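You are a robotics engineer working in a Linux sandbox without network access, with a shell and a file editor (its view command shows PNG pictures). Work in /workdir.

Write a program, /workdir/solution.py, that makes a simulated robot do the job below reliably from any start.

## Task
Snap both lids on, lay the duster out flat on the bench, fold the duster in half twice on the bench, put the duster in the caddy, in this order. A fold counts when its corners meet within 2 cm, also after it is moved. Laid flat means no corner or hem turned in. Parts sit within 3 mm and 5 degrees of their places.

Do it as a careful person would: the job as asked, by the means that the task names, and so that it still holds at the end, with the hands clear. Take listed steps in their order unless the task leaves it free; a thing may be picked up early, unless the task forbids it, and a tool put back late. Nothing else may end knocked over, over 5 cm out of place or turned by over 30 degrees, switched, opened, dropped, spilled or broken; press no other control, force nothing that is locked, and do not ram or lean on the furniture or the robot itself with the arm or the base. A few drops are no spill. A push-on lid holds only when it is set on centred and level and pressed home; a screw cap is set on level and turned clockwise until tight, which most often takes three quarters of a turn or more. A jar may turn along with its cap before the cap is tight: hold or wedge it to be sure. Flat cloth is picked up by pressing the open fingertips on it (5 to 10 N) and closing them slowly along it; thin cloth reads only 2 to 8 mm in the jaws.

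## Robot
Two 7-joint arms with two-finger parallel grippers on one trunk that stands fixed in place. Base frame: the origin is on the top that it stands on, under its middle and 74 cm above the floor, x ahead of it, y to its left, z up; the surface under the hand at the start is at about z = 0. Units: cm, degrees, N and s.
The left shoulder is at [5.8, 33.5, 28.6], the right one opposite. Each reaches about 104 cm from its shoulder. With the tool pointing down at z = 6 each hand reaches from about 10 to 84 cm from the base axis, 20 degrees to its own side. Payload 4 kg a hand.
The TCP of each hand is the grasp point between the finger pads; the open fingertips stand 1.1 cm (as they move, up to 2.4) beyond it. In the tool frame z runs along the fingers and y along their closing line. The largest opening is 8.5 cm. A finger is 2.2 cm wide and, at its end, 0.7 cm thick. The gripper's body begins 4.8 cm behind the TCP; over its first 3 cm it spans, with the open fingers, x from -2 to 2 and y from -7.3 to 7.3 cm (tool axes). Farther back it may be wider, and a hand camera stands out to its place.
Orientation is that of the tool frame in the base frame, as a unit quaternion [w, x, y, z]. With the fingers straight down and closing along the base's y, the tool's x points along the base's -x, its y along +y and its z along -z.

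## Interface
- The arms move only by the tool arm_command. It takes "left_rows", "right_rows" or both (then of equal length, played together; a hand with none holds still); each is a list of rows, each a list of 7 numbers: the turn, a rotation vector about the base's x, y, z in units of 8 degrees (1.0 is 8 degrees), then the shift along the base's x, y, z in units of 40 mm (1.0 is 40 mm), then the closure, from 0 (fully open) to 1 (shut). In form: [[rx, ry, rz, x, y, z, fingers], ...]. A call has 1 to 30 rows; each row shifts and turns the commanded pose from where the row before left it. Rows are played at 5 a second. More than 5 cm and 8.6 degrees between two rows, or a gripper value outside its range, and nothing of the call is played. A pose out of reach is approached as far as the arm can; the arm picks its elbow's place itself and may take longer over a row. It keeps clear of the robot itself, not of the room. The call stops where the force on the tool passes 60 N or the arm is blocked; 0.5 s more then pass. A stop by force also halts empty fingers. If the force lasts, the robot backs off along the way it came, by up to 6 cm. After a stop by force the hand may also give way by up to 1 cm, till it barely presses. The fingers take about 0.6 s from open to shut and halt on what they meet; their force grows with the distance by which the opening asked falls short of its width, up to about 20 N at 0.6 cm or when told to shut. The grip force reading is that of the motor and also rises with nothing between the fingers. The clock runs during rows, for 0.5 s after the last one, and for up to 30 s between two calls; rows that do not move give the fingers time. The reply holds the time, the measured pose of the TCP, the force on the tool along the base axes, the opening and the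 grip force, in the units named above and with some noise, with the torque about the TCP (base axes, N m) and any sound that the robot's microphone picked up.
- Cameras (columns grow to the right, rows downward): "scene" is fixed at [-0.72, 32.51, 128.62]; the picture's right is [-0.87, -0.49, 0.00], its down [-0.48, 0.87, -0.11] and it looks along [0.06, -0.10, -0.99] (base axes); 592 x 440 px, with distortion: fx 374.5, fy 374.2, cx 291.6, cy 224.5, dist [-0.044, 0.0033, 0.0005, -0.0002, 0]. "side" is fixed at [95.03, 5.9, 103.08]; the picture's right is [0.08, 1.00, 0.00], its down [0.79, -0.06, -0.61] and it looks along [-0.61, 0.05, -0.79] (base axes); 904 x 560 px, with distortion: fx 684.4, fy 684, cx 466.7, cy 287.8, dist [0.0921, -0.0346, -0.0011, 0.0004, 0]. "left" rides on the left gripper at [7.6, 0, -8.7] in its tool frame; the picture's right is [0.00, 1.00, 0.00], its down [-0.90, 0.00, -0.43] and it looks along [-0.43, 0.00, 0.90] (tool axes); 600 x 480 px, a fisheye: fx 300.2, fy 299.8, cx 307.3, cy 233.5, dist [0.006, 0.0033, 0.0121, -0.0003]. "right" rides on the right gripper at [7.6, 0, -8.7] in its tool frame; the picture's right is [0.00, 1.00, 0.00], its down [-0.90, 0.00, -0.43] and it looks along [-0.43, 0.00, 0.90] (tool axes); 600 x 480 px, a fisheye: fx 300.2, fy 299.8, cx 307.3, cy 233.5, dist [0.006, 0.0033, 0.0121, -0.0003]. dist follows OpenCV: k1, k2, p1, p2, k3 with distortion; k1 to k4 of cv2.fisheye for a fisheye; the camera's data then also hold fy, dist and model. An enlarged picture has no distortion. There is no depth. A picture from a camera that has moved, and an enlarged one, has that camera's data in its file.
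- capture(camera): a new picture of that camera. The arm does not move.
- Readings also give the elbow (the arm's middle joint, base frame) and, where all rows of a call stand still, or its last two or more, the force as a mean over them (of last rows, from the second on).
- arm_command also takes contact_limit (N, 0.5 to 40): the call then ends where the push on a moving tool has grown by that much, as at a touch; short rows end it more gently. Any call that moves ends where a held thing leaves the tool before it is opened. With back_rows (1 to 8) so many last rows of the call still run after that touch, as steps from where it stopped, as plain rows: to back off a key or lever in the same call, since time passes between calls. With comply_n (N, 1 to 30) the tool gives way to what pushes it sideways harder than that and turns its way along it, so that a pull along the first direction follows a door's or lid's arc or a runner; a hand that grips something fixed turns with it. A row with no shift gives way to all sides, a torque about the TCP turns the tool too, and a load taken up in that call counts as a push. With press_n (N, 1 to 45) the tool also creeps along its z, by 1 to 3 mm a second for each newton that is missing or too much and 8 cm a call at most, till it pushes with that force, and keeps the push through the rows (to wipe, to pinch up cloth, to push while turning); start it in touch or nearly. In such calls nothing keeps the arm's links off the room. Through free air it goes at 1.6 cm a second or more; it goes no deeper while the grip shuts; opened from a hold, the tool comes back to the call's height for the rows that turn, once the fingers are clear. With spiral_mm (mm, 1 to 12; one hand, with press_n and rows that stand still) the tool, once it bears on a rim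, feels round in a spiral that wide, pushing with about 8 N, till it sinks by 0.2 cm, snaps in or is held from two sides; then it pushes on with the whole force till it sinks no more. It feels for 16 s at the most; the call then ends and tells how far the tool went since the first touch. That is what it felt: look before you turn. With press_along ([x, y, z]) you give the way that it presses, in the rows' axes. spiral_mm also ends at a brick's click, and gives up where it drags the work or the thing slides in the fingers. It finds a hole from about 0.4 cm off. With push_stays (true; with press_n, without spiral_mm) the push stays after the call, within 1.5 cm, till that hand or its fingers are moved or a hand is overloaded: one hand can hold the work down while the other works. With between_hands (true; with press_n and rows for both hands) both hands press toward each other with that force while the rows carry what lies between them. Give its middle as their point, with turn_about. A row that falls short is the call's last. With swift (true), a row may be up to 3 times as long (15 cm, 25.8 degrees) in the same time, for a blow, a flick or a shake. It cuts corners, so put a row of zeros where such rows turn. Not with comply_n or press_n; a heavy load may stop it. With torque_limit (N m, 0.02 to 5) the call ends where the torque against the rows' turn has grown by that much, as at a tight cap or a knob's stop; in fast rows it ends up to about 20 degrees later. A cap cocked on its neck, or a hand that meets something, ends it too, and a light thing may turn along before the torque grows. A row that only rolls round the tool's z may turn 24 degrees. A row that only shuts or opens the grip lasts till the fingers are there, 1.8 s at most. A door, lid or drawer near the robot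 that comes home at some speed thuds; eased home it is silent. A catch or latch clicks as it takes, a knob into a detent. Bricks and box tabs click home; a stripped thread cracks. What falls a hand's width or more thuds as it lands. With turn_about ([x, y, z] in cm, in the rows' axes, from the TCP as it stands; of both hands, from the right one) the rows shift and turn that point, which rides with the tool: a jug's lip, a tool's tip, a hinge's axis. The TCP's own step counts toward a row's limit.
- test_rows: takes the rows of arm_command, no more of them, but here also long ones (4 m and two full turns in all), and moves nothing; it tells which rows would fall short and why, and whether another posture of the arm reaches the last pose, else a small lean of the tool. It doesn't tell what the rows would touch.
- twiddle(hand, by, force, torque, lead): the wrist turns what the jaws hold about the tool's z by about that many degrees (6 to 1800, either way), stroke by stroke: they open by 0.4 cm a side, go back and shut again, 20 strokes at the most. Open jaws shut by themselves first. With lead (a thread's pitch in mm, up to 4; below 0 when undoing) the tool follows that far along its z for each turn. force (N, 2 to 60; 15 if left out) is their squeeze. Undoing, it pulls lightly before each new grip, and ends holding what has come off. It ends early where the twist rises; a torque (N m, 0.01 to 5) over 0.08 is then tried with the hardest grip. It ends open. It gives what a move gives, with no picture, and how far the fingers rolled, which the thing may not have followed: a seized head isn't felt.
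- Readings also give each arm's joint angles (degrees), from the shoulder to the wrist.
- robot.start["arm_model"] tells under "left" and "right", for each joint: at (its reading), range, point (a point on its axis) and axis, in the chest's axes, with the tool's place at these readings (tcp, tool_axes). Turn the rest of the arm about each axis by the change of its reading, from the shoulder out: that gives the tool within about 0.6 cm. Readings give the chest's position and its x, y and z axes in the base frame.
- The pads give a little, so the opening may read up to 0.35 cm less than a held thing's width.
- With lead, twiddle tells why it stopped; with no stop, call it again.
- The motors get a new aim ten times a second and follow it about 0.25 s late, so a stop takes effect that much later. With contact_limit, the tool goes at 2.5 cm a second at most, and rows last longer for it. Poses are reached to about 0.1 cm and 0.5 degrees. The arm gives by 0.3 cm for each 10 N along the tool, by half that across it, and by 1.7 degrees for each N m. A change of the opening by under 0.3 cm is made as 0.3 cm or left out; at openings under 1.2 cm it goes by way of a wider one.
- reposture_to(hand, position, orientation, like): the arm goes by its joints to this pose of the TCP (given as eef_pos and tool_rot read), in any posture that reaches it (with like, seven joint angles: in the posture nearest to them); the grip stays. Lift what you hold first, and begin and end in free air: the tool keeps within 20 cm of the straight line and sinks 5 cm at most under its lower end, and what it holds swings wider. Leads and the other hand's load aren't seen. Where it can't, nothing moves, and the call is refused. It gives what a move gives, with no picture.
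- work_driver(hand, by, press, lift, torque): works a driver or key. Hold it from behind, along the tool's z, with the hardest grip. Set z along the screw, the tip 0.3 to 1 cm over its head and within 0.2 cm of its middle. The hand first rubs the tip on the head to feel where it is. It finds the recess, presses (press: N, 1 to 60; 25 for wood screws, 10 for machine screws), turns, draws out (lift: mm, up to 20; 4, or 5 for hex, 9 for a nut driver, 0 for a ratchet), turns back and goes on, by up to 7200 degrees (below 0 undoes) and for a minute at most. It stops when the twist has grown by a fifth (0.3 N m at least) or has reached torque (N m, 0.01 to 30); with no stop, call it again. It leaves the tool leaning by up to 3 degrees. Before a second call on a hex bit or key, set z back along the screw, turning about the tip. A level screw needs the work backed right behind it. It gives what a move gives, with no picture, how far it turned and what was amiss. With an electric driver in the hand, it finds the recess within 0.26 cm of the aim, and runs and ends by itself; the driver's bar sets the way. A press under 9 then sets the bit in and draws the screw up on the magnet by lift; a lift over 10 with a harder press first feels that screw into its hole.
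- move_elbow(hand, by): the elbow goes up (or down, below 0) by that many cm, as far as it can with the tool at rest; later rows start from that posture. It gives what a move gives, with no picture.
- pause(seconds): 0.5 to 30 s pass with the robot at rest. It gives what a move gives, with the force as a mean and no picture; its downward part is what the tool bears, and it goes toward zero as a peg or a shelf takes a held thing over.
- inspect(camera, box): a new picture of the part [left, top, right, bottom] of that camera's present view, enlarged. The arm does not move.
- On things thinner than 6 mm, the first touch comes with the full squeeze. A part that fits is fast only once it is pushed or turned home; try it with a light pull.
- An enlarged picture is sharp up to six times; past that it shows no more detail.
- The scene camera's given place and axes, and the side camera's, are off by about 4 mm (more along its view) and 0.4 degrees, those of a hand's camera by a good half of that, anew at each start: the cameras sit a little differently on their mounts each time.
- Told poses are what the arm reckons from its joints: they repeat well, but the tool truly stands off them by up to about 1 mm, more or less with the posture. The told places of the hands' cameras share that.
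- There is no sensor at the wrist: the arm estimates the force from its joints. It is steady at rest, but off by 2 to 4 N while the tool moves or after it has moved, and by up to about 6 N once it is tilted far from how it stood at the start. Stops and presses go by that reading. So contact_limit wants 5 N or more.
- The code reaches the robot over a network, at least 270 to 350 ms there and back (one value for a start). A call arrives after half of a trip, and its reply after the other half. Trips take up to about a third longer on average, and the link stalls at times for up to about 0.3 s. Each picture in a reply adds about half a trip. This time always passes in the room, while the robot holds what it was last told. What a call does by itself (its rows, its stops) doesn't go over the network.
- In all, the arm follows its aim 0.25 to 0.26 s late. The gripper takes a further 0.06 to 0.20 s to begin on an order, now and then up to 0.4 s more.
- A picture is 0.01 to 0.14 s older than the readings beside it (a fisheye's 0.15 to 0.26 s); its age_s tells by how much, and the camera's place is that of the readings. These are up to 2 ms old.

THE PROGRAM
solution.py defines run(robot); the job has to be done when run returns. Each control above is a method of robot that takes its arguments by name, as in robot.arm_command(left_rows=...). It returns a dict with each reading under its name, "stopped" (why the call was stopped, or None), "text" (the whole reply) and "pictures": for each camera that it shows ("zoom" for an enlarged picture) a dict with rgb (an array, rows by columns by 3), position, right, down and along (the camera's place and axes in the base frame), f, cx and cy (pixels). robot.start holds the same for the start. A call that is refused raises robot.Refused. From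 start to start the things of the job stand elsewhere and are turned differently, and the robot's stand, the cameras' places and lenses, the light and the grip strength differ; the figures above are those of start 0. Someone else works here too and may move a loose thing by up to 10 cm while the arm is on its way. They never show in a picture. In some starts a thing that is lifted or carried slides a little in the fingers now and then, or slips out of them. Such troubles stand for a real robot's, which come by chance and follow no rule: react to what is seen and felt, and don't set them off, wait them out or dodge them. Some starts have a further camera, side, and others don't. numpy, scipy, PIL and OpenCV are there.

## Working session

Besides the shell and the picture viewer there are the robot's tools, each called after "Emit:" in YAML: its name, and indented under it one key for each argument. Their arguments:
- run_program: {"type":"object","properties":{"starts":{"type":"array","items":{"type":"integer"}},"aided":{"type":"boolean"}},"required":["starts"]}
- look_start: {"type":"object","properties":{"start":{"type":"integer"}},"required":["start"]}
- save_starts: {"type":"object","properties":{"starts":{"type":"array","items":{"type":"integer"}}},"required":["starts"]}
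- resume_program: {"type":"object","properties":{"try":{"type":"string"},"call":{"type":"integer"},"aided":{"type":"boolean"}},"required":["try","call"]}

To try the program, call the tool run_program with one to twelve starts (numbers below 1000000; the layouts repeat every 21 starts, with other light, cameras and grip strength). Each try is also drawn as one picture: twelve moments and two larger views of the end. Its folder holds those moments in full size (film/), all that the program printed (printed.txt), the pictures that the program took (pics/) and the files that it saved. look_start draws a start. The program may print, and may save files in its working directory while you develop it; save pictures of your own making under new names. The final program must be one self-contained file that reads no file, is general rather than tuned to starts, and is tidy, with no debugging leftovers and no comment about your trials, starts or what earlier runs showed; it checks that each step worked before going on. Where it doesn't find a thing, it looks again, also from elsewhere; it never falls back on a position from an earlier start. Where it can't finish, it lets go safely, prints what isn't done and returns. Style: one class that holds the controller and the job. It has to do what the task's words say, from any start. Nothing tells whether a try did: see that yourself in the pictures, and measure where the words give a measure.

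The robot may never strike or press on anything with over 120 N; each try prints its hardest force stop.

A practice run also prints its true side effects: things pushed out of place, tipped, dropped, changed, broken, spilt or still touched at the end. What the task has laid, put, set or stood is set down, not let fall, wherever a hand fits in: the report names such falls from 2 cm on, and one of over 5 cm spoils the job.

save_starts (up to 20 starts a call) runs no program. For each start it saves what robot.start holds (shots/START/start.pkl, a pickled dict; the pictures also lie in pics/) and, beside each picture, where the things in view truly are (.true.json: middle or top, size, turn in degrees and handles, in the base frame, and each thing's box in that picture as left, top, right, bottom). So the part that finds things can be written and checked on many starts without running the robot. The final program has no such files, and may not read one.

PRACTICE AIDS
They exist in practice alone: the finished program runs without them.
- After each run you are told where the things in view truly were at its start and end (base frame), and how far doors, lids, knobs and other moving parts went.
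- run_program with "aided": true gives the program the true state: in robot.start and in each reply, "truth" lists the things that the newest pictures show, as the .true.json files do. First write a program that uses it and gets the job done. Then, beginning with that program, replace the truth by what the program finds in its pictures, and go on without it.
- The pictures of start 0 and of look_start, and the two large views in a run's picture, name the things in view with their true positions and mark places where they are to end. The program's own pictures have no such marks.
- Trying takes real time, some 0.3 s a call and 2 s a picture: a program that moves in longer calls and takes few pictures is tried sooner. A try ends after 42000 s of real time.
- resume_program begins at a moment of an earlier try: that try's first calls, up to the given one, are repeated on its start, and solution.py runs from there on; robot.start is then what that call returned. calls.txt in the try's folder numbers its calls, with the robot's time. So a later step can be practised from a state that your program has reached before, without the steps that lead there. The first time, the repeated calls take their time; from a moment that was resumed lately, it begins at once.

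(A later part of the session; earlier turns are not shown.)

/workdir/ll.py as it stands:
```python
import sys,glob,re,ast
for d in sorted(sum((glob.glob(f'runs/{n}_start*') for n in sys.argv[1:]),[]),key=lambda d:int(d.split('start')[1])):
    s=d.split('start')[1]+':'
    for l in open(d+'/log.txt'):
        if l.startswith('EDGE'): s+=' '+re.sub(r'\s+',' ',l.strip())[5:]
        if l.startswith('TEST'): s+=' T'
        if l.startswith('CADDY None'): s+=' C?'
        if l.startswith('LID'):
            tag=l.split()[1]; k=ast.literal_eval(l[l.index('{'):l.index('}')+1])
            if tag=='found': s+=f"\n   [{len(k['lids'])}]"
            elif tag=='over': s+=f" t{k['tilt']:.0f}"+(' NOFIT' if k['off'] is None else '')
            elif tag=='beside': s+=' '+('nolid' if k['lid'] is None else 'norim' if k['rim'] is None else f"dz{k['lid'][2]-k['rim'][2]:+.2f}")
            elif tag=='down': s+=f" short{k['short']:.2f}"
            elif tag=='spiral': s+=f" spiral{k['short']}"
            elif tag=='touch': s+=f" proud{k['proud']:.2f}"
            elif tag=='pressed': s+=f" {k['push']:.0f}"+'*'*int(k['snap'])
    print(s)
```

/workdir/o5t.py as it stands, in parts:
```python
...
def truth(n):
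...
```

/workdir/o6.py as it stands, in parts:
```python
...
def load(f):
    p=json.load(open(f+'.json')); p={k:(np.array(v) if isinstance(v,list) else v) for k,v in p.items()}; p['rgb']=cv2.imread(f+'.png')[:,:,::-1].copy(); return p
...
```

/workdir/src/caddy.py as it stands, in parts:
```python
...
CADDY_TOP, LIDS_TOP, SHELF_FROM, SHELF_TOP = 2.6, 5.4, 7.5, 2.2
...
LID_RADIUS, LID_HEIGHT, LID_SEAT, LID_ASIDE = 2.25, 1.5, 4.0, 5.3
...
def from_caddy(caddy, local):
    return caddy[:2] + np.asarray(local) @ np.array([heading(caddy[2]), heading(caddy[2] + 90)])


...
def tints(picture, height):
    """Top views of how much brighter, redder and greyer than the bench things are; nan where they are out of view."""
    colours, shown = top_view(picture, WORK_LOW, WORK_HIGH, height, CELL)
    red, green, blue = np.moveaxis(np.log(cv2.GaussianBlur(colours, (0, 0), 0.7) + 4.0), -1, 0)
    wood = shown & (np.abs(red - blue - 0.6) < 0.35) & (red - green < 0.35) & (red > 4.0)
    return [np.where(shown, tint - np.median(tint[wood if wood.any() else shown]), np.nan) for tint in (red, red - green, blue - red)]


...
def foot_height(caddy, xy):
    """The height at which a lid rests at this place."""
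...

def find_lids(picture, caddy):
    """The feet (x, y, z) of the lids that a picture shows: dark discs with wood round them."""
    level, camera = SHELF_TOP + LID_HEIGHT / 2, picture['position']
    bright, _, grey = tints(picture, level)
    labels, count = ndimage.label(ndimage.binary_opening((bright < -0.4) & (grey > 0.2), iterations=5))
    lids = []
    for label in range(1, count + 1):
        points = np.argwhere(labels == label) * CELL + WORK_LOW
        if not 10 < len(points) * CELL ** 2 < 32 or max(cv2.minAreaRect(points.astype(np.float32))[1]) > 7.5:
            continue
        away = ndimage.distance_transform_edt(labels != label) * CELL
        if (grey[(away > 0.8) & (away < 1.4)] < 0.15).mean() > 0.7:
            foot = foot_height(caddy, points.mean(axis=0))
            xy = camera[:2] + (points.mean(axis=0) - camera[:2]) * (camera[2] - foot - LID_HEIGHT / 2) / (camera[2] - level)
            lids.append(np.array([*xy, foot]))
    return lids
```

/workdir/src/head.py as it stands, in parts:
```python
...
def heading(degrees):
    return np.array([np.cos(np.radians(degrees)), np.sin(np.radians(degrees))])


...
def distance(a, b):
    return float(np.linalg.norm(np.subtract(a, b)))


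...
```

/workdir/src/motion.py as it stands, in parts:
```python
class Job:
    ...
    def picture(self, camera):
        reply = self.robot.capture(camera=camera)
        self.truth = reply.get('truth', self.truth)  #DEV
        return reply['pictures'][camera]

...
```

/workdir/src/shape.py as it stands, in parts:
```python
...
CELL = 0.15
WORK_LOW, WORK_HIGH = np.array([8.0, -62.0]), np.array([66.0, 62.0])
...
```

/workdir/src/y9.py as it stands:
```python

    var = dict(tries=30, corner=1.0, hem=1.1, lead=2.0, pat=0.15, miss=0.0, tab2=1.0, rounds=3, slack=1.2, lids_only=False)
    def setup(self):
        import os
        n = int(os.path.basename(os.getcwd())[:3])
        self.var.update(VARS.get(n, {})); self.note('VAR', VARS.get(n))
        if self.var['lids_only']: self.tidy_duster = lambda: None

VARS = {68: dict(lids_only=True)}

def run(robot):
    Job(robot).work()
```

Emit:
run_program:
  starts: [13,8,1,4,5,6,7,10,12,17,19,20]
  aided: true

```text
start 13: the program ran to its end; ended at 279 s after 134 calls; force stops 0; side effects: none; picture: runs/068_start13/film.png
truly, at the start (base frame, cm): pot lid middle [38.2, -43.3, 3.0], turned 165.0 degrees; pot lid middle [17.8, -37.7, 3.0], turned 165.0 degrees; duster middle [23.6, -5.3, 2.1], its own corners [[27.3, 0.0, 0.1], [33.7, -6.8, 0.1], [17.6, -1.9, 1.5], [13.8, -1.8, 0.1]], 19% lying open; bench top [16.5, 25.0, 0.0], turned -90.0 degrees; caddy top [31.8, -26.4, 0.6], turned -15.0 degrees; caddy middle [30.9, -29.9, 2.3], turned 165.0 degrees; yellow plug middle [35.8, 65.5, 2.1], turned 90.0 degrees
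truly, at the end (base frame, cm): pot lid middle [31.4, -41.5, 4.7], turned -165.0 degrees; pot lid middle [27.1, -40.2, 4.2], turned 170.0 degrees; duster middle [23.5, -5.3, 2.1], its own corners [[27.3, 0.0, 0.1], [33.7, -6.8, 0.1], [17.6, -1.9, 1.5], [13.8, -1.8, 0.1]], 19% lying open; bench top [16.5, 25.0, 0.0], turned -90.0 degrees; caddy top [31.8, -26.5, 0.6], turned -15.0 degrees; caddy middle [30.8, -29.9, 2.3], turned 165.0 degrees; yellow plug middle [35.8, 65.5, 2.1], turned 90.0 degrees; yellow lead middle [45.3, 69.3, 1.7]; yellow plug middle [35.8, 73.0, 2.1], turned 90.0 degrees; red plug middle [35.8, 77.5, 2.1], turned 90.0 degrees; red lead middle [45.3, 81.2, 1.7]
Stopped: a lid is not on its tin. Not done: snap both lids on; lay the duster out flat; fold it in half; fold it in half again; put it in the caddy.

start 8: the program ran to its end; ended at 109 s after 48 calls; force stops 0; side effects: none; picture: runs/068_start8/film.png
truly, at the start (base frame, cm): pot lid middle [17.8, -27.5, 3.0], turned 48.0 degrees; pot lid middle [32.0, -11.7, 3.0], turned 48.0 degrees; duster middle [30.4, 10.8, 1.8], its own corners [[37.6, 19.2, 0.1], [40.7, 9.0, 0.2], [25.1, 11.3, 0.1], [24.3, 20.0, 0.1]], 26% lying open; bench top [16.5, 35.0, 0.0], turned -90.0 degrees; caddy top [35.8, -29.3, 0.6], turned -132.0 degrees; yellow plug middle [35.8, 75.5, 2.1], turned 90.0 degrees; yellow lead middle [45.3, 79.3, 1.7]; yellow plug middle [35.8, 83.0, 2.1], turned 90.0 degrees; red plug middle [35.8, 87.5, 2.1], turned 90.0 degrees; caddy middle [33.1, -26.9, 2.3], turned 48.0 degrees; red lead middle [45.3, 91.2, 1.7]; red plug middle [35.8, 95.0, 2.1], turned 90.0 degrees; listening rig middle [35.5, 94.5, 7.7], turned 90.0 degrees
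truly, at the end (base frame, cm): pot lid middle [22.5, -22.2, 4.7], turned 41.0 degrees; pot lid middle [27.3, -16.8, 4.7], turned 75.0 degrees; duster middle [30.4, 10.8, 1.8], its own corners [[37.6, 19.2, 0.1], [40.7, 9.0, 0.2], [25.1, 11.3, 0.1], [24.3, 20.0, 0.1]], 26% lying open; bench top [16.5, 35.0, 0.0], turned -90.0 degrees; caddy top [35.8, -29.2, 0.6], turned -132.0 degrees; caddy middle [33.1, -26.8, 2.3], turned 48.0 degrees; yellow plug middle [35.8, 75.5, 2.1], turned 90.0 degrees; yellow lead middle [45.3, 79.3, 1.7]
The job is done.

start 1: the program ran to its end; ended at 140 s after 51 calls; force stops 0; side effects: none; picture: runs/068_start1/film.png
truly, at the start (base frame, cm): pot lid middle [28.3, -36.0, 3.0], turned 89.0 degrees; pot lid middle [28.7, -14.8, 3.0], turned 89.0 degrees; duster middle [27.6, 0.0, 2.3], its own corners [[32.9, 3.4, 0.1], [37.6, -3.1, 1.7], [24.3, 1.0, 6.0], [23.2, 9.8, 0.4]], 19% lying open; bench top [16.5, 25.0, 0.0], turned -90.0 degrees; caddy top [43.1, -25.7, 0.6], turned -91.0 degrees; yellow plug middle [35.8, 65.5, 2.1], turned 90.0 degrees; yellow lead middle [45.3, 69.3, 1.7]; caddy middle [39.5, -25.6, 2.3], turned 89.0 degrees; yellow plug middle [35.8, 73.0, 2.1], turned 90.0 degrees; red plug middle [35.8, 77.5, 2.1], turned 90.0 degrees
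truly, at the end (base frame, cm): pot lid middle [28.4, -29.5, 4.7], turned 86.0 degrees; pot lid middle [28.4, -22.3, 4.7], turned 137.0 degrees; duster middle [27.6, 0.0, 2.3], its own corners [[32.9, 3.4, 0.1], [37.6, -3.1, 1.7], [24.3, 1.0, 6.0], [23.2, 9.8, 0.4]], 19% lying open; bench top [16.5, 25.0, 0.0], turned -90.0 degrees; caddy top [43.0, -26.0, 0.6], turned -90.0 degrees; caddy middle [39.4, -25.9, 2.3], turned 90.0 degrees; yellow plug middle [35.8, 65.5, 2.1], turned 90.0 degrees; yellow lead middle [45.3, 69.3, 1.7]; yellow plug middle [35.8, 73.0, 2.1], turned 90.0 degrees; red plug middle [35.8, 77.5, 2.1], turned 90.0 degrees; red lead middle [45.3, 81.2, 1.7]
The job is done.

start 4: the program ran to its end; ended at 124 s after 56 calls; force stops 0; side effects: none; picture: runs/068_start4/film.png
truly, at the start (base frame, cm): pot lid middle [38.3, -11.5, 3.0], turned -72.0 degrees; pot lid middle [44.8, -31.7, 3.0], turned -72.0 degrees; duster middle [32.8, 6.6, 1.9], its own corners [[38.2, 8.0, 0.7], [41.5, 0.3, 0.4], [32.2, 10.9, 4.3], [24.5, 13.1, 0.4]], 21% lying open; bench top [16.5, 35.0, 0.0], turned -90.0 degrees; caddy top [27.7, -26.1, 0.6], turned 108.0 degrees; yellow plug middle [35.8, 75.5, 2.1], turned 90.0 degrees; yellow lead middle [45.3, 79.3, 1.7]; caddy middle [31.1, -25.0, 2.3], turned -72.0 degrees; yellow plug middle [35.8, 83.0, 2.1], turned 90.0 degrees; red plug middle [35.8, 87.5, 2.1], turned 90.0 degrees; red lead middle [45.3, 91.2, 1.7]
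truly, at the end (base frame, cm): pot lid middle [40.5, -18.2, 4.7], turned -73.0 degrees; pot lid middle [42.7, -25.0, 4.7], turned -72.0 degrees; duster middle [32.8, 6.6, 1.9], its own corners [[38.2, 8.0, 0.7], [41.5, 0.3, 0.4], [32.2, 10.9, 4.3], [24.5, 13.1, 0.4]], 21% lying open; bench top [16.5, 35.0, 0.0], turned -90.0 degrees; caddy top [27.7, -26.1, 0.6], turned 108.0 degrees; caddy middle [31.1, -25.0, 2.3], turned -72.0 degrees; yellow plug middle [35.8, 75.5, 2.1], turned 90.0 degrees; yellow lead middle [45.3, 79.3, 1.7]
The job is done.

start 5: the program ran to its end; ended at 127 s after 56 calls; force stops 0; side effects: none; picture: runs/068_start5/film.png
truly, at the start (base frame, cm): pot lid middle [40.8, -6.9, 3.0], turned -92.0 degrees; pot lid middle [40.0, -28.1, 3.0], turned -92.0 degrees; duster middle [26.1, 10.9, 2.1], its own corners [[32.4, 15.0, 0.1], [37.2, 9.7, 1.8], [18.9, 11.1, 2.9], [18.5, 18.5, 0.1]], 20% lying open; bench top [16.5, 35.0, 0.0], turned -90.0 degrees; caddy top [25.8, -17.0, 0.6], turned 88.0 degrees; caddy middle [29.4, -17.1, 2.3], turned -92.0 degrees; yellow plug middle [35.8, 75.5, 2.1], turned 90.0 degrees; yellow lead middle [45.3, 79.3, 1.7]; yellow plug middle [35.8, 83.0, 2.1], turned 90.0 degrees; red plug middle [35.8, 87.5, 2.1], turned 90.0 degrees; red lead middle [45.3, 91.2, 1.7]
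truly, at the end (base frame, cm): pot lid middle [40.6, -13.9, 4.7], turned -92.0 degrees; pot lid middle [40.3, -21.1, 4.7], turned -92.0 degrees; duster middle [26.1, 10.9, 2.1], its own corners [[32.4, 15.0, 0.1], [37.2, 9.7, 1.8], [18.9, 11.1, 2.9], [18.5, 18.5, 0.1]], 20% lying open; bench top [16.5, 35.0, 0.0], turned -90.0 degrees; caddy top [25.9, -16.9, 0.6], turned 88.0 degrees; caddy middle [29.5, -17.1, 2.3], turned -92.0 degrees; yellow plug middle [35.8, 75.5, 2.1], turned 90.0 degrees; yellow lead middle [45.3, 79.3, 1.7]; yellow plug middle [35.8, 83.0, 2.1], turned 90.0 degrees
The job is done.

start 6: the program ran to its end; ended at 136 s after 53 calls; force stops 0; side effects: none; picture: runs/068_start6/film.png
truly, at the start (base frame, cm): pot lid middle [27.7, -5.0, 3.0], turned -28.0 degrees; pot lid middle [46.5, -14.9, 3.0], turned -28.0 degrees; duster middle [26.1, 6.4, 2.0], its own corners [[36.5, 10.8, 0.1], [36.4, 1.9, 0.5], [23.7, 10.6, 4.4], [22.5, 14.1, 0.1]], 21% lying open; bench top [16.5, 35.0, 0.0], turned -90.0 degrees; caddy top [30.3, -22.9, 0.6], turned 152.0 degrees; caddy middle [32.0, -19.7, 2.3], turned -28.0 degrees; yellow lead middle [45.3, 79.3, 1.7]; yellow plug middle [35.8, 75.5, 2.1], turned 90.0 degrees; yellow plug middle [35.8, 83.0, 2.1], turned 90.0 degrees; red plug middle [35.8, 87.5, 2.1], turned 90.0 degrees; red lead middle [45.3, 91.2, 1.7]
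truly, at the end (base frame, cm): pot lid middle [34.2, -8.8, 4.7], turned -29.0 degrees; pot lid middle [40.5, -12.1, 4.7], turned -30.0 degrees; duster middle [26.1, 6.4, 2.0], its own corners [[36.5, 10.8, 0.1], [36.3, 1.8, 0.4], [23.7, 10.6, 4.4], [22.5, 14.1, 0.1]], 21% lying open; bench top [16.5, 35.0, 0.0], turned -90.0 degrees; caddy top [30.5, -23.3, 0.6], turned 152.0 degrees; caddy middle [32.2, -20.2, 2.3], turned -28.0 degrees; yellow plug middle [35.8, 75.5, 2.1], turned 90.0 degrees; yellow lead middle [45.3, 79.3, 1.7]; yellow plug middle [35.8, 83.0, 2.1], turned 90.0 degrees
The job is done.

start 7: the program ran to its end; ended at 122 s after 53 calls; force stops 0; side effects: none; picture: runs/068_start7/film.png
truly, at the start (base frame, cm): pot lid middle [20.1, -13.1, 3.0], turned 7.0 degrees; pot lid middle [41.1, -10.3, 3.0], turned 7.0 degrees; duster middle [32.0, 6.6, 1.9], its own corners [[39.3, 11.2, 0.1], [40.6, 1.4, 0.2], [30.8, 10.8, 4.0], [25.3, 15.1, 0.5]], 20% lying open; bench top [16.5, 35.0, 0.0], turned -90.0 degrees; caddy top [32.5, -26.2, 0.6], turned -173.0 degrees; yellow plug middle [35.8, 75.5, 2.1], turned 90.0 degrees; yellow lead middle [45.3, 79.3, 1.7]; yellow plug middle [35.8, 83.0, 2.1], turned 90.0 degrees; red plug middle [35.8, 87.5, 2.1], turned 90.0 degrees; red lead middle [45.3, 91.2, 1.7]; caddy middle [32.0, -22.6, 2.3], turned 7.0 degrees; red plug middle [35.8, 95.0, 2.1], turned 90.0 degrees; listening rig middle [35.6, 94.5, 7.7], turned 90.0 degrees
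truly, at the end (base frame, cm): pot lid middle [27.0, -12.1, 4.7], turned 7.0 degrees; pot lid middle [34.1, -11.2, 4.7], turned 12.0 degrees; duster middle [32.0, 6.6, 1.9], its own corners [[39.3, 11.2, 0.1], [40.6, 1.4, 0.2], [30.8, 10.8, 4.0], [25.3, 15.1, 0.5]], 20% lying open; bench top [16.5, 35.0, 0.0], turned -90.0 degrees; caddy top [32.5, -26.1, 0.6], turned -172.0 degrees; caddy middle [32.0, -22.6, 2.3], turned 8.0 degrees; yellow plug middle [35.8, 75.5, 2.1], turned 90.0 degrees; yellow lead middle [45.3, 79.3, 1.7]; yellow plug middle [35.8, 83.0, 2.1], turned 90.0 degrees
The job is done.

start 10: the program ran to its end; ended at 97 s after 46 calls; force stops 0; side effects: none; picture: runs/068_start10/film.png
truly, at the start (base frame, cm): pot lid middle [18.0, -21.8, 3.0], turned 55.0 degrees; pot lid middle [30.1, -4.4, 3.0], turned 55.0 degrees; duster middle [26.5, 4.6, 2.0], its own corners [[33.1, 10.0, 0.1], [34.8, -0.4, 0.1], [28.0, 7.9, 4.7], [23.2, 13.1, 0.1]], 19% lying open; bench top [16.5, 35.0, 0.0], turned -90.0 degrees; caddy top [36.0, -21.5, 0.6], turned -125.0 degrees; caddy middle [33.1, -19.4, 2.3], turned 55.0 degrees; yellow plug middle [35.8, 75.5, 2.1], turned 90.0 degrees; yellow lead middle [45.3, 79.3, 1.7]; yellow plug middle [35.8, 83.0, 2.1], turned 90.0 degrees
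truly, at the end (base frame, cm): pot lid middle [22.2, -16.0, 4.7], turned 62.0 degrees; pot lid middle [26.3, -10.1, 4.7], turned 53.0 degrees; duster middle [26.5, 4.6, 2.0], its own corners [[33.1, 10.0, 0.1], [34.8, -0.4, 0.1], [28.0, 7.9, 4.7], [23.2, 13.1, 0.1]], 19% lying open; bench top [16.5, 35.0, 0.0], turned -90.0 degrees; caddy top [36.2, -21.5, 0.6], turned -125.0 degrees; caddy middle [33.3, -19.4, 2.3], turned 55.0 degrees; yellow plug middle [35.8, 75.5, 2.1], turned 90.0 degrees; yellow lead middle [45.3, 79.3, 1.7]; yellow plug middle [35.8, 83.0, 2.1], turned 90.0 degrees
The job is done.

start 12: the program ran to its end; ended at 110 s after 48 calls; force stops 0; side effects: none; picture: runs/068_start12/film.png
truly, at the start (base frame, cm): pot lid middle [39.5, -37.0, 3.0], turned 159.0 degrees; pot lid middle [19.7, -29.4, 3.0], turned 159.0 degrees; duster middle [26.7, 4.8, 2.4], its own corners [[30.7, 8.7, 0.1], [35.9, 2.5, 0.1], [22.3, 7.9, 5.1], [17.0, 8.1, 0.4]], 19% lying open; bench top [16.5, 35.0, 0.0], turned -90.0 degrees; caddy top [34.8, -19.5, 0.6], turned -21.0 degrees; yellow plug middle [35.8, 75.5, 2.1], turned 90.0 degrees; yellow lead middle [45.3, 79.3, 1.7]; yellow plug middle [35.8, 83.0, 2.1], turned 90.0 degrees
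truly, at the end (base frame, cm): pot lid middle [33.1, -34.5, 4.7], turned 125.0 degrees; pot lid middle [26.4, -31.9, 4.7], turned 158.0 degrees; duster middle [26.7, 4.8, 2.4], its own corners [[30.7, 8.7, 0.1], [35.9, 2.5, 0.1], [22.3, 7.9, 5.1], [17.0, 8.1, 0.4]], 19% lying open; bench top [16.5, 35.0, 0.0], turned -90.0 degrees; caddy top [34.9, -19.5, 0.6], turned -21.0 degrees; caddy middle [33.6, -22.9, 2.3], turned 159.0 degrees; yellow plug middle [35.8, 75.5, 2.1], turned 90.0 degrees; yellow lead middle [45.3, 79.3, 1.7]; yellow plug middle [35.8, 83.0, 2.1], turned 90.0 degrees
The job is done.

start 17: the program ran to its end; ended at 134 s after 59 calls; force stops 0; side effects: none; picture: runs/068_start17/film.png
truly, at the start (base frame, cm): pot lid middle [21.8, -9.7, 3.0], turned 4.0 degrees; pot lid middle [42.9, -8.3, 3.0], turned 4.0 degrees; duster middle [29.3, 10.9, 2.1], its own corners [[32.3, 15.9, 0.1], [38.3, 9.9, 0.1], [26.6, 12.4, 5.8], [24.0, 19.0, 0.1]], 19% lying open; bench top [16.5, 35.0, 0.0], turned -90.0 degrees; caddy top [33.3, -23.6, 0.6], turned -176.0 degrees; yellow plug middle [35.8, 75.5, 2.1], turned 90.0 degrees; yellow lead middle [45.3, 79.3, 1.7]; caddy middle [33.1, -20.0, 2.3], turned 4.0 degrees; yellow plug middle [35.8, 83.0, 2.1], turned 90.0 degrees; red plug middle [35.8, 87.5, 2.1], turned 90.0 degrees; red lead middle [45.3, 91.2, 1.7]; red plug middle [35.8, 95.0, 2.1], turned 90.0 degrees; listening rig middle [35.5, 94.5, 7.7], turned 90.0 degrees
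truly, at the end (base frame, cm): pot lid middle [28.8, -9.2, 4.7], turned 4.0 degrees; pot lid middle [36.0, -8.8, 4.7], turned 9.0 degrees; duster middle [29.3, 10.9, 2.1], its own corners [[32.3, 15.9, 0.1], [38.3, 9.9, 0.1], [26.6, 12.4, 5.8], [24.0, 19.0, 0.1]], 19% lying open; bench top [16.5, 35.0, 0.0], turned -90.0 degrees; caddy top [33.4, -23.6, 0.6], turned -176.0 degrees; caddy middle [33.1, -20.0, 2.3], turned 4.0 degrees; yellow plug middle [35.8, 75.5, 2.1], turned 90.0 degrees; yellow lead middle [45.3, 79.3, 1.7]; yellow plug middle [35.8, 83.0, 2.1], turned 90.0 degrees
The job is done.

start 19: the program ran to its end; ended at 95 s after 46 calls; force stops 0; side effects: none; picture: runs/068_start19/film.png
truly, at the start (base frame, cm): pot lid middle [26.9, -27.2, 3.0], turned 82.0 degrees; pot lid middle [29.7, -6.2, 3.0], turned 82.0 degrees; duster middle [35.9, 5.6, 1.9], its own corners [[41.9, 9.0, 0.1], [46.3, 2.3, 0.1], [29.1, 7.1, 0.1], [32.7, 15.5, 0.1]], 25% lying open; bench top [16.5, 35.0, 0.0], turned -90.0 degrees; caddy top [42.8, -18.7, 0.6], turned -98.0 degrees; yellow plug middle [35.8, 75.5, 2.1], turned 90.0 degrees; caddy middle [39.2, -18.2, 2.3], turned 82.0 degrees; yellow lead middle [45.3, 79.3, 1.7]; yellow plug middle [35.8, 83.0, 2.1], turned 90.0 degrees
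truly, at the end (base frame, cm): pot lid middle [27.9, -20.2, 4.7], turned 78.0 degrees; pot lid middle [28.9, -13.1, 4.7], turned 83.0 degrees; duster middle [35.9, 5.6, 1.9], its own corners [[41.9, 9.0, 0.1], [46.3, 2.3, 0.1], [29.1, 7.1, 0.1], [32.7, 15.5, 0.1]], 25% lying open; bench top [16.5, 35.0, 0.0], turned -90.0 degrees; caddy top [42.9, -18.6, 0.6], turned -98.0 degrees; caddy middle [39.3, -18.1, 2.3], turned 82.0 degrees; yellow plug middle [35.8, 75.5, 2.1], turned 90.0 degrees; yellow lead middle [45.3, 79.3, 1.7]; yellow plug middle [35.8, 83.0, 2.1], turned 90.0 degrees
The job is done.

start 20: the program ran to its end; ended at 119 s after 53 calls; force stops 0; side effects: none; picture: runs/068_start20/film.png
truly, at the start (base frame, cm): pot lid middle [20.1, -14.0, 3.0], turned 22.0 degrees; pot lid middle [39.8, -6.2, 3.0], turned 22.0 degrees; duster middle [31.4, 10.5, 2.2], its own corners [[35.5, 17.6, 0.1], [40.8, 8.0, 0.1], [28.2, 12.7, 5.0], [23.1, 18.7, 0.1]], 20% lying open; bench top [16.5, 35.0, 0.0], turned -90.0 degrees; caddy top [35.3, -23.6, 0.6], turned -158.0 degrees; caddy middle [34.0, -20.3, 2.3], turned 22.0 degrees; yellow plug middle [35.8, 75.5, 2.1], turned 90.0 degrees; yellow lead middle [45.3, 79.3, 1.7]; yellow plug middle [35.8, 83.0, 2.1], turned 90.0 degrees
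truly, at the end (base frame, cm): pot lid middle [26.8, -11.4, 4.7], turned 21.0 degrees; pot lid middle [33.5, -8.8, 4.7], turned 23.0 degrees; duster middle [31.4, 10.5, 2.2], its own corners [[35.5, 17.6, 0.1], [40.8, 8.0, 0.1], [28.2, 12.7, 5.0], [23.1, 18.7, 0.1]], 20% lying open; bench top [16.5, 35.0, 0.0], turned -90.0 degrees; caddy top [35.5, -23.7, 0.6], turned -159.0 degrees; caddy middle [34.2, -20.3, 2.3], turned 21.0 degrees; yellow plug middle [35.8, 75.5, 2.1], turned 90.0 degrees; yellow lead middle [45.3, 79.3, 1.7]; yellow plug middle [35.8, 83.0, 2.1], turned 90.0 degrees
The job is done.
```

```bash
cd /workdir; python3 ll.py 068 | cut -c1-200; grep -n "LID\|CADDY\|TEST" runs/068_start13/log.txt | cut -c1-230 | head -60
```

```text
1: seen [ 56.82 -57.42] felt 56.56 [ 0.8 -3.6 -2.9] wall -0.7
   [2] t8 dz-0.28 short0.02 proud0.16 25*
   [2] t0 dz-0.58 short0.40 spiral[-0.23, -0.52, -0.02] proud0.14 25*
   [2]
   [2]
4: seen [ 56.52 -46.48] felt 56.5 [ 0. -0.2 -0.8] wall 0.2
   [1]
   [2] t0 dz-0.11 short0.03 proud0.16 25*
   [2] t0
   [2] t0 dz-0.04 short-0.03 proud0.17 25*
   [2]
   [2]
5: seen [ 56.22 -46.62] felt 56.51 [2.9 1.9 0.8] wall 0.1
   [1]
   [2] t0 dz-0.19 short0.05 proud0.16 25*
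   [2] t0
   [2] t0 dz-0.13 short-0.03 proud0.14 25*
   [2]
   [2]
6: seen [ 56.82 -46.93] felt 56.5 [ 0.8 -0.3 1.3] wall -0.2
   [2] t0 dz-0.12 short0.08 proud0.17 25*
   [2] t0 dz-0.79 short0.35 spiral[0.01, -0.6, -0.03] proud0.15 25*
   [1]
   [2]
   [1]
   [2]
7: seen [ 56.08 -46.32] felt 56.52 [ 0.8 -1.6 -0.3] wall 0.4
   [1]
   [2] t-4 dz-0.14 short-0.01 proud0.16 25*
   [1]
   [2] t0 dz+0.19 short-0.01 proud0.15 25*
   [2]
   [2]
8: seen [ 56.52 -47.23] felt 56.49 [ 0.3 -0.7 -0.5] wall -1.9
   [2] t-24 dz-0.33 short0.13 proud0.15 25*
   [2] t0 dz-0.54 short-0.01 proud0.18 25*
   [2]
   [2]
10: seen [ 56.22 -47.23] felt 56.49 [1.2 0.2 0.2] wall -0.5
   [2] t-16 dz-0.40 short0.18 proud0.16 25*
   [2] t0 dz-0.53 short-0.01 proud0.16 25*
   [2]
   [2]
12: seen [ 56.82 -46.93] felt 56.54 [ 1. -0.6 0.2] wall -0.2
   [2] t0 dz-0.19 short0.16 proud0.15 25*
   [2] t-20 dz-0.64 short-0.02 proud0.13 25*
   [2]
   [2]
13: seen [ 56.22 -56.23] felt 56.49 [ 2. -0.5 0.3] wall 0.5
   [2] t0 dz-0.16 short-0.06 proud0.14 25*
   [2] t-24 dz-1.35 short-0.23 proud0.60
   [0]
   [0]
   [0]
   [0]
   [0]
   [0]
   [0]
   [0]
   [0]
   [0]
   [0]
   [0]
   [0]
   [0]
   [0]
   [0]
   [0]
   [0]
   [0]
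   [0]
   [0]
   [0]
   [0]
   [0]
   [0]
   [0]
   [0]
   [0]
   [0]
   [0]
   [0]
   [0]
   [0]
   [0]
   [0]
   [0]
   [0]
   [0]
   [0]
   [0]
   [0]
   [0]
   [0]
   [0]
17: seen [ 56.38 -46.93] felt 56.53 [2.3 0.9 0.4] wall -0.2
   [1]
   [1]
   [2] t0 dz-0.15 short-0.13 proud0.12 25*
   [1]
   [2] t0 dz-0.63 short-0.05 proud0.12 25 45*
   [1]
   [2]
   [1]
   [2]
19: seen [ 56.22 -46.93] felt 56.49 [ 0.1 -0.6 2.1] wall -0.2
   [2] t-8 dz-0.10 short-0.02 proud0.15 25*
   [2] t0 dz-0.61 short-0.05 proud0.15 25*
   [2]
   [2]
20: seen [ 56.08 -46.32] felt 56.4 [ 1.9 -0.2 -0.2] wall 0.4
   [1]
   [2] t-4 dz-0.12 short0.03 proud0.15 25*
   [1]
   [2] t0 dz+0.18 short0.07 proud0.15 25*
   [2]
   [2]
11:CADDY [0.2 0.1 0.2] true [ 30.9 -29.9 165. ]
18:CADDY [ 0.5  0.2 -0.5] true [ 30.9 -29.9 165. ]
19:LID found {'lids': [[18.2, -37.68, 2.2], [38.73, -43.36, 2.2]]} true [([38.2, -43.3], 2.2, 0), ([17.8, -37.7], 2.2, 0)]
21:LID over {'tilt': 0.0, 'off': [-0.15, -0.05, -0.16]} true [([38.2, -43.3], 2.2, 0), ([17.8, -37.7], 2.2, 0)]
26:LID beside {'lid': [-0.07, -0.3, -0.22], 'rim': [0.02, -0.19, -0.06]} true [([26.3, -42.7], 6.5, 0), ([17.8, -37.7], 2.2, 0)]
29:LID down {'astray': [-0.13, 0.18], 'short': -0.06} true [([31.5, -41.5], 4.1, 0), ([17.8, -37.7], 2.2, 0)]
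34:LID touch {'proud': 0.14} true [([31.5, -41.5], 4.0, 0), ([17.8, -37.7], 2.2, 0)]
36:LID pressed {'push': 25.0, 'snap': 1.0} true [([31.5, -41.5], 3.9, 0), ([17.8, -37.7], 2.2, 0)]
39:CADDY [ 0.5  0.1 -0.3] true [ 30.9 -29.9 165. ]
40:LID found {'lids': [[18.22, -37.69, 2.2], [31.98, -41.52, 4.0]]} true [([31.5, -41.5], 3.9, 0), ([17.8, -37.7], 2.2, 0)]
42:LID over {'tilt': -24.0, 'off': [-0.18, -0.13, -0.34]} true [([31.5, -41.5], 3.9, 0), ([17.8, -37.7], 2.2, 0)]
47:LID beside {'lid': [-0.17, 0.01, -0.82], 'rim': [0.63, -0.56, 0.53]} true [([31.4, -41.5], 3.9, 0), ([19.6, -37.6], 6.0, 0)]
50:LID down {'astray': [-0.02, -0.0], 'short': -0.23} true [([31.4, -41.5], 3.9, 0), ([25.4, -39.9], 4.6, 0)]
55:LID touch {'proud': 0.6} true [([31.4, -41.5], 3.9, 0), ([27.1, -40.2], 2.2, 39)]
58:CADDY [ 0.5  0.2 -0.3] true [ 30.9 -30.  165. ]
59:LID found {'lids': []} true [([31.4, -41.5], 3.9, 0), ([27.1, -40.2], 2.2, 39)]
61:LID found {'lids': []} true [([31.4, -41.5], 3.9, 0), ([27.1, -40.2], 2.2, 39)]
63:LID found {'lids': []} true [([31.4, -41.5], 3.9, 0), ([27.1, -40.2], 2.2, 39)]
65:LID found {'lids': []} true [([31.4, -41.5], 3.9, 0), ([27.1, -40.2], 2.2, 39)]
74:CADDY [ 0.4  0.2 -0.2] true [ 30.9 -30.  165. ]
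75:LID found {'lids': []} true [([31.4, -41.5], 3.9, 0), ([27.1, -40.2], 2.2, 39)]
77:LID found {'lids': []} true [([31.4, -41.5], 3.9, 0), ([27.1, -40.2], 2.2, 39)]
79:LID found {'lids': []} true [([31.4, -41.5], 3.9, 0), ([27.1, -40.2], 2.2, 39)]
81:LID found {'lids': []} true [([31.4, -41.5], 3.9, 0), ([27.1, -40.2], 2.2, 39)]
83:CADDY [ 0.4  0.2 -0.3] true [ 30.9 -30.  165. ]
84:LID found {'lids': []} true [([31.4, -41.5], 3.9, 0), ([27.1, -40.2], 2.2, 39)]
86:LID found {'lids': []} true [([31.4, -41.5], 3.9, 0), ([27.1, -40.2], 2.2, 39)]
88:LID found {'lids': []} true [([31.4, -41.5], 3.9, 0), ([27.1, -40.2], 2.2, 39)]
90:LID found {'lids': []} true [([31.4, -41.5], 3.9, 0), ([27.1, -40.2], 2.2, 39)]
92:CADDY [ 0.4  0.2 -0.1] true [ 30.9 -30.  165. ]
93:LID found {'lids': []} true [([31.4, -41.5], 3.9, 0), ([27.1, -40.2], 2.2, 39)]
95:LID found {'lids': []} true [([31.4, -41.5], 3.9, 0), ([27.1, -40.2], 2.2, 39)]
97:LID found {'lids': []} true [([31.4, -41.5], 3.9, 0), ([27.1, -40.2], 2.2, 39)]
99:LID found {'lids': []} true [([31.4, -41.5], 3.9, 0), ([27.1, -40.2], 2.2, 39)]
101:CADDY [ 0.4  0.2 -0.3] true [ 30.9 -30.  165. ]
102:LID found {'lids': []} true [([31.4, -41.5], 3.9, 0), ([27.1, -40.2], 2.2, 39)]
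104:LID found {'lids': []} true [([31.4, -41.5], 3.9, 0), ([27.1, -40.2], 2.2, 39)]
106:LID found {'lids': []} true [([31.4, -41.5], 3.9, 0), ([27.1, -40.2], 2.2, 39)]
108:LID found {'lids': []} true [([31.4, -41.5], 3.9, 0), ([27.1, -40.2], 2.2, 39)]
110:CADDY [ 0.4  0.2 -0.3] true [ 30.9 -30.  165. ]
111:LID found {'lids': []} true [([31.4, -41.5], 3.9, 0), ([27.1, -40.2], 2.2, 39)]
113:LID found {'lids': []} true [([31.4, -41.5], 3.9, 0), ([27.1, -40.2], 2.2, 39)]
115:LID found {'lids': []} true [([31.4, -41.5], 3.9, 0), ([27.1, -40.2], 2.2, 39)]
124:LID found {'lids': []} true [([31.4, -41.5], 3.9, 0), ([27.1, -40.2], 2.2, 39)]
126:CADDY [ 0.4  0.2 -0.3] true [ 30.9 -30.  165. ]
127:LID found {'lids': []} true [([31.4, -41.5], 3.9, 0), ([27.1, -40.2], 2.2, 39)]
129:LID found {'lids': []} true [([31.4, -41.5], 3.9, 0), ([27.1, -40.2], 2.2, 39)]
131:LID found {'lids': []} true [([31.4, -41.5], 3.9, 0), ([27.1, -40.2], 2.2, 39)]
133:LID found {'lids': []} true [([31.4, -41.5], 3.9, 0), ([27.1, -40.2], 2.2, 39)]
135:CADDY [ 0.4  0.2 -0.3] true [ 30.9 -30.  165. ]
136:LID found {'lids': []} true [([31.4, -41.5], 3.9, 0), ([27.1, -40.2], 2.2, 39)]
138:LID found {'lids': []} true [([31.4, -41.5], 3.9, 0), ([27.1, -40.2], 2.2, 39)]
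140:LID found {'lids': []} true [([31.4, -41.5], 3.9, 0), ([27.1, -40.2], 2.2, 39)]
142:LID found {'lids': []} true [([31.4, -41.5], 3.9, 0), ([27.1, -40.2], 2.2, 39)]
144:CADDY [ 0.4  0.2 -0.3] true [ 30.9 -30.  165. ]
145:LID found {'lids': []} true [([31.4, -41.5], 3.9, 0), ([27.1, -40.2], 2.2, 39)]
147:LID found {'lids': []} true [([31.4, -41.5], 3.9, 0), ([27.1, -40.2], 2.2, 39)]
149:LID found {'lids': []} true [([31.4, -41.5], 3.9, 0), ([27.1, -40.2], 2.2, 39)]
151:LID found {'lids': []} true [([31.4, -41.5], 3.9, 0), ([27.1, -40.2], 2.2, 39)]
153:CADDY [ 0.4  0.2 -0.3] true [ 30.9 -30.  165. ]
```

```bash
cd /workdir; for s in 4 1; do echo == $s; awk '/LID pressed/{c++} c==1' runs/068_start$s/log.txt | cut -c1-290 | sed -n 2,19p; done; echo; sed -n 42,56p runs/068_start13/log.txt | cut -c1-250
cat > /tmp/a.py <<'E'
import pickle,cv2,glob,numpy as np,sys
sys.path.insert(0,'/workdir')
import solution as S
ims=[]
for f in ['runs/068_start13/l06_beside.pkl','runs/068_start13/l07_found.pkl','runs/068_start4/l01_found.pkl','runs/068_start17/l01_found.pkl']:
    d=pickle.load(open(f,'rb')); print(d['pic']['position'])
    ims.append(d['pic']['rgb'][:,:,::-1])
cv2.imwrite('v/m.png',np.vstack([np.hstack(ims[:2]),np.hstack(ims[2:])]))
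E
ls runs/068_start13/l0*; python3 /tmp/a.py
```

```text
== 4
  . t=69.9 (54s) R [40.6, -18.1, 10.7] y-146 l0 F[0, 0, 0] w0.0 g28.8 OFF1.1 
  . t=72.5 (55s) L [40.0, 44.9, 26.0] y-180 l0 F[1, 0, 0] w8.53 g0.1 R [32.0, -24.7, 33.9] y-180 l0 F[0, -1, 2] w8.53 g0.1 OFF1.1 
CADDY [0.4 0.3 0.2] true [ 31.1 -25.  -72. ]
LID found {'lids': [[41.43, -18.32, 4.0], [45.33, -31.43, 2.2]]} true [([40.5, -18.2], 3.9, 0), ([44.8, -31.7], 2.2, 0)]
  . t=76.7 (59s) L [40.0, 44.9, 26.0] y-180 l0 F[1, 0, 0] w8.53 g0.1 R [45.2, -31.4, 7.1] y-178 l0 F[0, -2, 1] w6.29 g0.0 OFF1.1 
LID over {'tilt': 0.0, 'off': [-0.25, -0.05, -0.46]} true [([40.5, -18.2], 3.9, 0), ([44.8, -31.7], 2.2, 0)]
  . t=80.0 (62s) R [45.1, -31.4, 4.0] y-178 l0 F[-1, 1, 4] w6.29 g0.3 {'contact_limit': 10} stopped in row 8 (right hand): the force on the tool changed by as much as was asked; the commanded pose now lies on the row's line, as far along as the tool got
  . t=83.1 (64s) L [40.0, 44.9, 26.0] y-180 l0 F[1, 0, 0] w8.53 g0.1 R [31.9, -24.8, 34.9] y-180 l0 F[0, -1, 0] w8.53 g0.1 
CADDY [0.4 0.3 0.2] true [ 31.1 -25.  -72. ]
LID found {'lids': [[41.21, -18.19, 4.0], [45.33, -31.38, 2.2]]} true [([40.5, -18.2], 3.9, 0), ([44.8, -31.7], 2.2, 0)]
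  . t=87.7 (68s) L [40.0, 44.9, 26.0] y-180 l0 F[1, 0, 0] w8.53 g0.1 R [45.2, -31.4, 8.1] y-128 l0 F[-1, -2, 0] w6.29 g0.1 
LID over {'tilt': 0.0, 'off': [-0.51, -0.08, -0.49]} true [([40.5, -18.2], 3.9, 0), ([44.8, -31.7], 2.2, 0)]
  . t=90.7 (70s) R [44.8, -31.5, 4.7] y-128 l0 F[0, -2, 1] w6.29 g0.1 {'contact_limit': 10} 
  . t=93.1 (72s) R [44.7, -31.5, 4.7] y-128 l0 F[0, -1, 1] w4.48 g33.3 
  . t=94.9 (74s) R [44.7, -31.5, 5.7] y-128 l0 F[-1, -2, -1] w4.48 g33.4 {'contact_limit': 9} 
  . t=97.6 (77s) L [40.0, 44.9, 26.0] y-180 l0 F[1, 0, 0] w8.53 g0.1 R [39.8, -29.0, 9.0] y-127 l0 F[-1, -1, 0] w4.48 g33.9 
LID beside {'lid': [-0.21, 0.07, -0.47], 'rim': [-0.4, -0.05, -0.43]} true [([40.5, -18.2], 3.9, 0), ([39.7, -29.0], 6.5, 0)]
  . t=100.3 (80s) R [42.7, -24.9, 7.6] y-127 l0 F[-1, -3, 1] w4.48 g33.8 
== 1
  . t=73.7 (54s) R [27.9, -29.5, 11.0] y-310 l8 F[-1, 1, -3] w0.0 g30.2 OFF0.9 
REPOSTURE left [-32.6, 11.1, -15.4, 103.6, 3.1, 65.8, 16.2] clock: 76.2
left_eef_pos: [40.01, 44.98, 26.04]
left_tool_rot: [0.001, 1.0, 0.0, -0.001]
left_contact_force: [-0.9, -5.2, -2.2]
left_ft_torque: [0.68, -0.16, -0.09]
left_gripper_width: 8.52
left_grip_
  . t=81.0 (59s) L [40.0, 45.0, 26.0] y-180 l0 F[0, -3, 0] w8.52 g0.0 R [39.8, -25.7, 34.1] y-180 l0 F[-2, 1, -1] w8.52 g0.0 OFF0.9 
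CADDY [-0.2 -0.2 -0.4] true [ 39.5 -25.6  89. ]
LID found {'lids': [[28.43, -29.13, 4.0], [28.71, -15.03, 2.2]]} true [([28.4, -29.0], 3.9, 0), ([28.7, -14.8], 2.2, 0)]
  . t=85.2 (62s) L [40.0, 45.0, 26.0] y-180 l0 F[0, -3, 0] w8.52 g0.0 R [28.8, -14.9, 7.4] y-142 l0 F[-1, 1, 0] w6.28 g0.0 OFF0.9 
LID over {'tilt': 0.0, 'off': [-0.16, 0.03, -0.57]} true [([28.4, -29.0], 3.9, 0), ([28.7, -14.8], 2.2, 0)]
  . t=88.1 (64s) R [28.6, -14.9, 4.0] y-142 l0 F[-2, 2, 3] w6.28 g0.0 OFF0.7 {'contact_limit': 10} 
  . t=90.7 (68s) R [28.7, -14.9, 4.4] y-142 l0 F[-4, -1, 15] w4.48 g35.8 
  . t=92.6 (71s) R [28.6, -14.9, 4.9] y-142 l0 F[-2, 2, -2] w4.48 g36.1 OFF0.8 {'contact_limit': 9} 
  . t=96.0 (76s) L [40.0, 45.0, 26.0] y-180 l0 F[-1, -3, 0] w8.52 g0.0 R [28.1, -27.2, 8.2] y-94 l0 F[-1, 2, -2] w4.48 g35.9 OFF0.9 
LID beside {'lid': [0.15, -0.02, -1.07], 'rim': [0.29, 0.11, -0.49]} true [([28.4, -29.0], 3.9, 0), ([28.1, -27.2], 6.0, 0)]

LID over {'tilt': -24.0, 'off': [-0.18, -0.13, -0.34]} true [([31.5, -41.5], 3.9, 0), ([17.8, -37.7], 2.2, 0)]
  . t=94.2 (60s) R [18.7, -38.1, 4.3] y-201 l24 F[1, 0, 8] w6.4 g1.5 OFF0.7 {'contact_limit': 10} 
  . t=97.5 (66s) R [18.8, -38.1, 4.6] y-201 l24 F[4, 2, 18] w4.49 g37.1 
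  . t=99.3 (69s) R [18.7, -38.1, 5.1] y-201 l24 F[1, 1, -1] w4.49 g37.3 OFF0.8 {'contact_limit': 9} 
  . t=101.5 (71s) L [39.9, 45.0, 26.0] y-180 l0 F[1, 0, -1] w8.51 g0.0 R [20.6, -38.0, 8.4] y-199 l24 F[-1, 1, 1] w4.49 g37.3 OFF0.8 
LID beside {'lid': [-0.17, 0.01, -0.82], 'rim': [0.63, -0.56, 0.53]} true [([31.4, -41.5], 3.9, 0), ([19.6, -37.6], 6.0, 0)]
  . t=104.4 (75s) R [26.5, -40.2, 7.6] y-199 l24 F[1, 1, 2] w4.49 g37.3 OFF0.8 
  . t=107.0 (78s) R [26.5, -40.2, 7.1] y-199 l24 F[2, 1, 2] w4.49 g37.5 {'contact_limit': 6} stopped in row 8 (right hand): the force on the tool changed by as much as was asked; the commanded pose now lies on the row's line, as far along as the tool
LID down {'astray': [-0.02, -0.0], 'short': -0.23} true [([31.4, -41.5], 3.9, 0), ([25.4, -39.9], 4.6, 0)]
  . t=109.2 (79s) R [26.5, -40.2, 7.1] y-198 l24 F[2, 1, 2] w5.87 g0.1 
  . t=110.5 (80s) R [26.5, -40.2, 10.6] y-198 l24 F[0, 2, -1] w5.87 g0.0 
  . t=112.5 (82s) R [25.7, -40.0, 9.4] y-198 l24 F[2, 1, 3] w0.0 g30.9 
  . t=115.0 (84s) R [25.6, -40.0, 8.6] y-198 l24 F[2, 1, 1] w0.0 g30.9 {'contact_limit': 6} stopped in row 8 (right hand): the force on the tool changed by as much as was asked; the commanded pose now lies on the row's line, as far along as the tool 
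LID touch {'proud': 0.6} true [([31.4, -41.5], 3.9, 0), ([27.1, -40.2], 2.2, 39)]
  . t=116.4 (85s) R [25.8, -40.0, 12.7] y-198 l24 F[2, 1, -1] w0.0 g31.0 
runs/068_start13/l01_found.pkl
runs/068_start13/l02_over.pkl
runs/068_start13/l03_beside.pkl
runs/068_start13/l04_found.pkl
runs/068_start13/l05_over.pkl
runs/068_start13/l06_beside.pkl
runs/068_start13/l07_found.pkl
runs/068_start13/l08_found.pkl
runs/068_start13/l09_found.pkl
[ 30.67 -41.31  13.21]
[ 39.64 -29.81  43.66]
[ 39.14 -25.02  43.69]
[ 41.29 -19.93  43.34]
```

View /workdir/v/m.png

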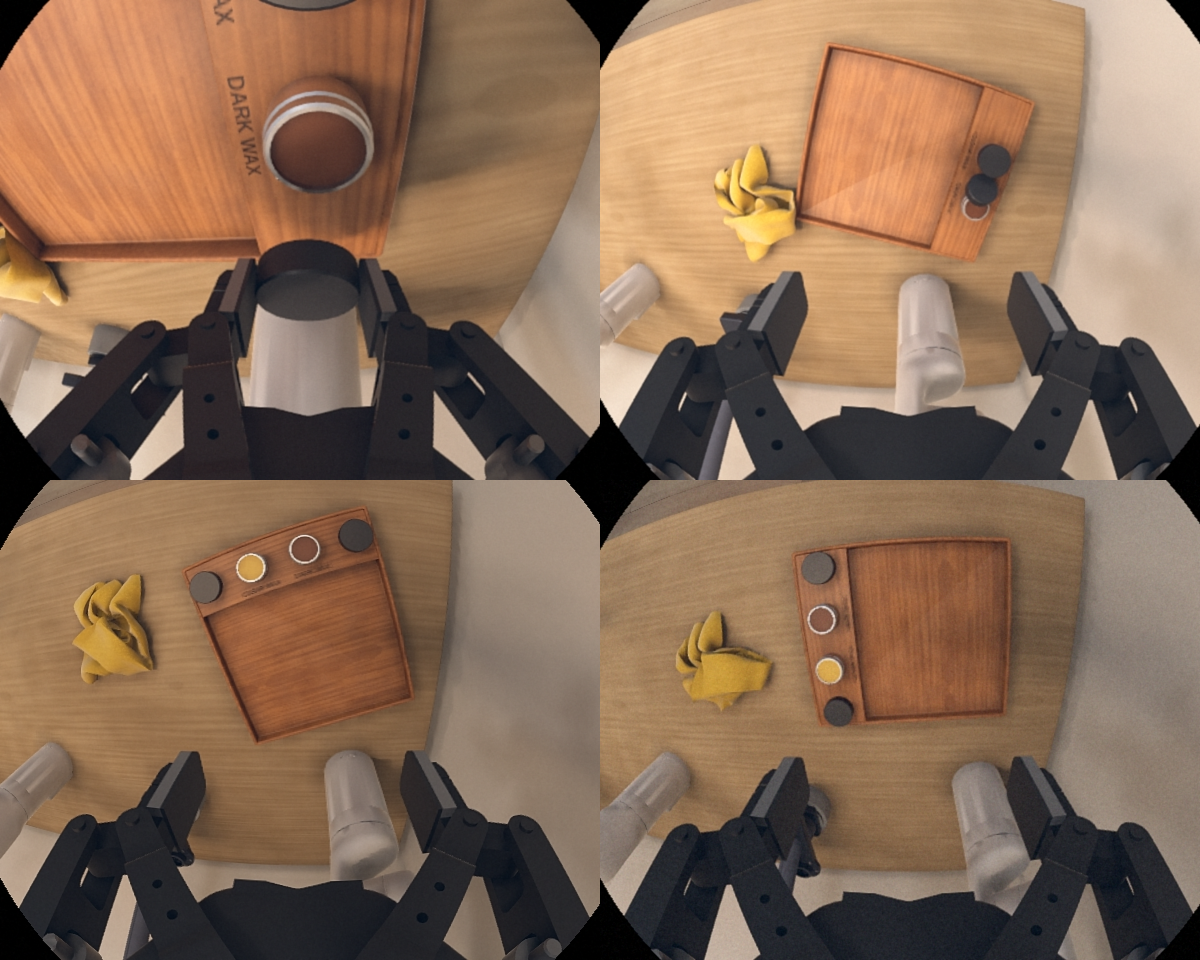

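```bash
cd /workdir; python3 - <<'E'
s=open('src/caddy.py').read()
i=s.index('def find_lids')
s=s[:i]+'''def find_lids(picture, caddy):
    """The feet (x, y, z) of the lids that a picture shows: grey discs with wood round them."""
    level, camera = SHELF_TOP + LID_HEIGHT / 2, picture['position']
    bright, _, grey = tints(picture, level)
    inside = ndimage.gaussian_filter(ndimage.distance_transform_edt((bright < -0.1) & (grey > 0.2)) * CELL, 2.0)
    lids = []
    for index in np.argwhere((inside == ndimage.maximum_filter(inside, 21)) & (np.abs(inside - 0.9 * LID_RADIUS) < 0.65)):
        ring = np.clip(index + (LID_RADIUS + 1.2) / CELL * heading(np.arange(0, 360, 10)).T, 0, np.array(grey.shape) - 1).astype(int)
        if (grey[tuple(ring.T)] < 0.15).mean() > 0.6:
            spot = index * CELL + WORK_LOW
            foot = foot_height(caddy, spot)
            lids.append(np.array([*(camera[:2] + (spot - camera[:2]) * (camera[2] - foot - LID_HEIGHT / 2) / (camera[2] - level)), foot]))
    return lids
'''
open('src/caddy.py','w').write(s)
E
./mk.sh cloth.py lids.py edge.py top.py y9.py; cat > o10.py <<'E'
"""find_lids on all saved overviews."""
import pickle,glob,numpy as np,solution as S,o5t
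miss=[];false=[];err=[]
for f in sorted(glob.glob('runs/06[789]_start*/l*found.pkl'))+sorted(glob.glob('runs/060_start*/v01*.pkl')):
    n=int(f.split('start')[1].split('/')[0]); k=int(f.split('/')[-1][1:3])
    if k>14 or n==20: continue
    d=pickle.load(open(f,'rb')); C,W=o5t.truth(n)
    TL=np.array([t['centre'][:2] for t in d['truth'] if t['name']=='pot lid']) if '060' not in f else S.from_caddy(C,[[-10.6,11],[10.6,11]])
    L=[l for l in S.find_lids(d['pic'],C) if l[0]>12 and l[1]>W]
    for t in TL:
        e=min([S.distance(l[:2],t) for l in L],default=9)
        (err if e<2 else miss).append((round(e,1),f[5:],t.round().tolist()))
    false+=[(f[5:],l.round().tolist()) for l in L if np.linalg.norm(TL-l[:2],axis=1).min()>2]
print(len(err),np.percentile([e[0] for e in err],[50,90,100])); print('miss',*miss,sep='\n'); print('false',*false,sep='\n')
E
python3 o10.py
```

```text
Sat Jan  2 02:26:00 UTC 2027
237 [0.3 0.6 1.2]
miss
(21.2, '067_start13/l01_found.pkl', [18.0, -38.0])
(21.4, '067_start18/l01_found.pkl', [18.0, -24.0])
(21.2, '067_start8/l01_found.pkl', [18.0, -28.0])
false
```

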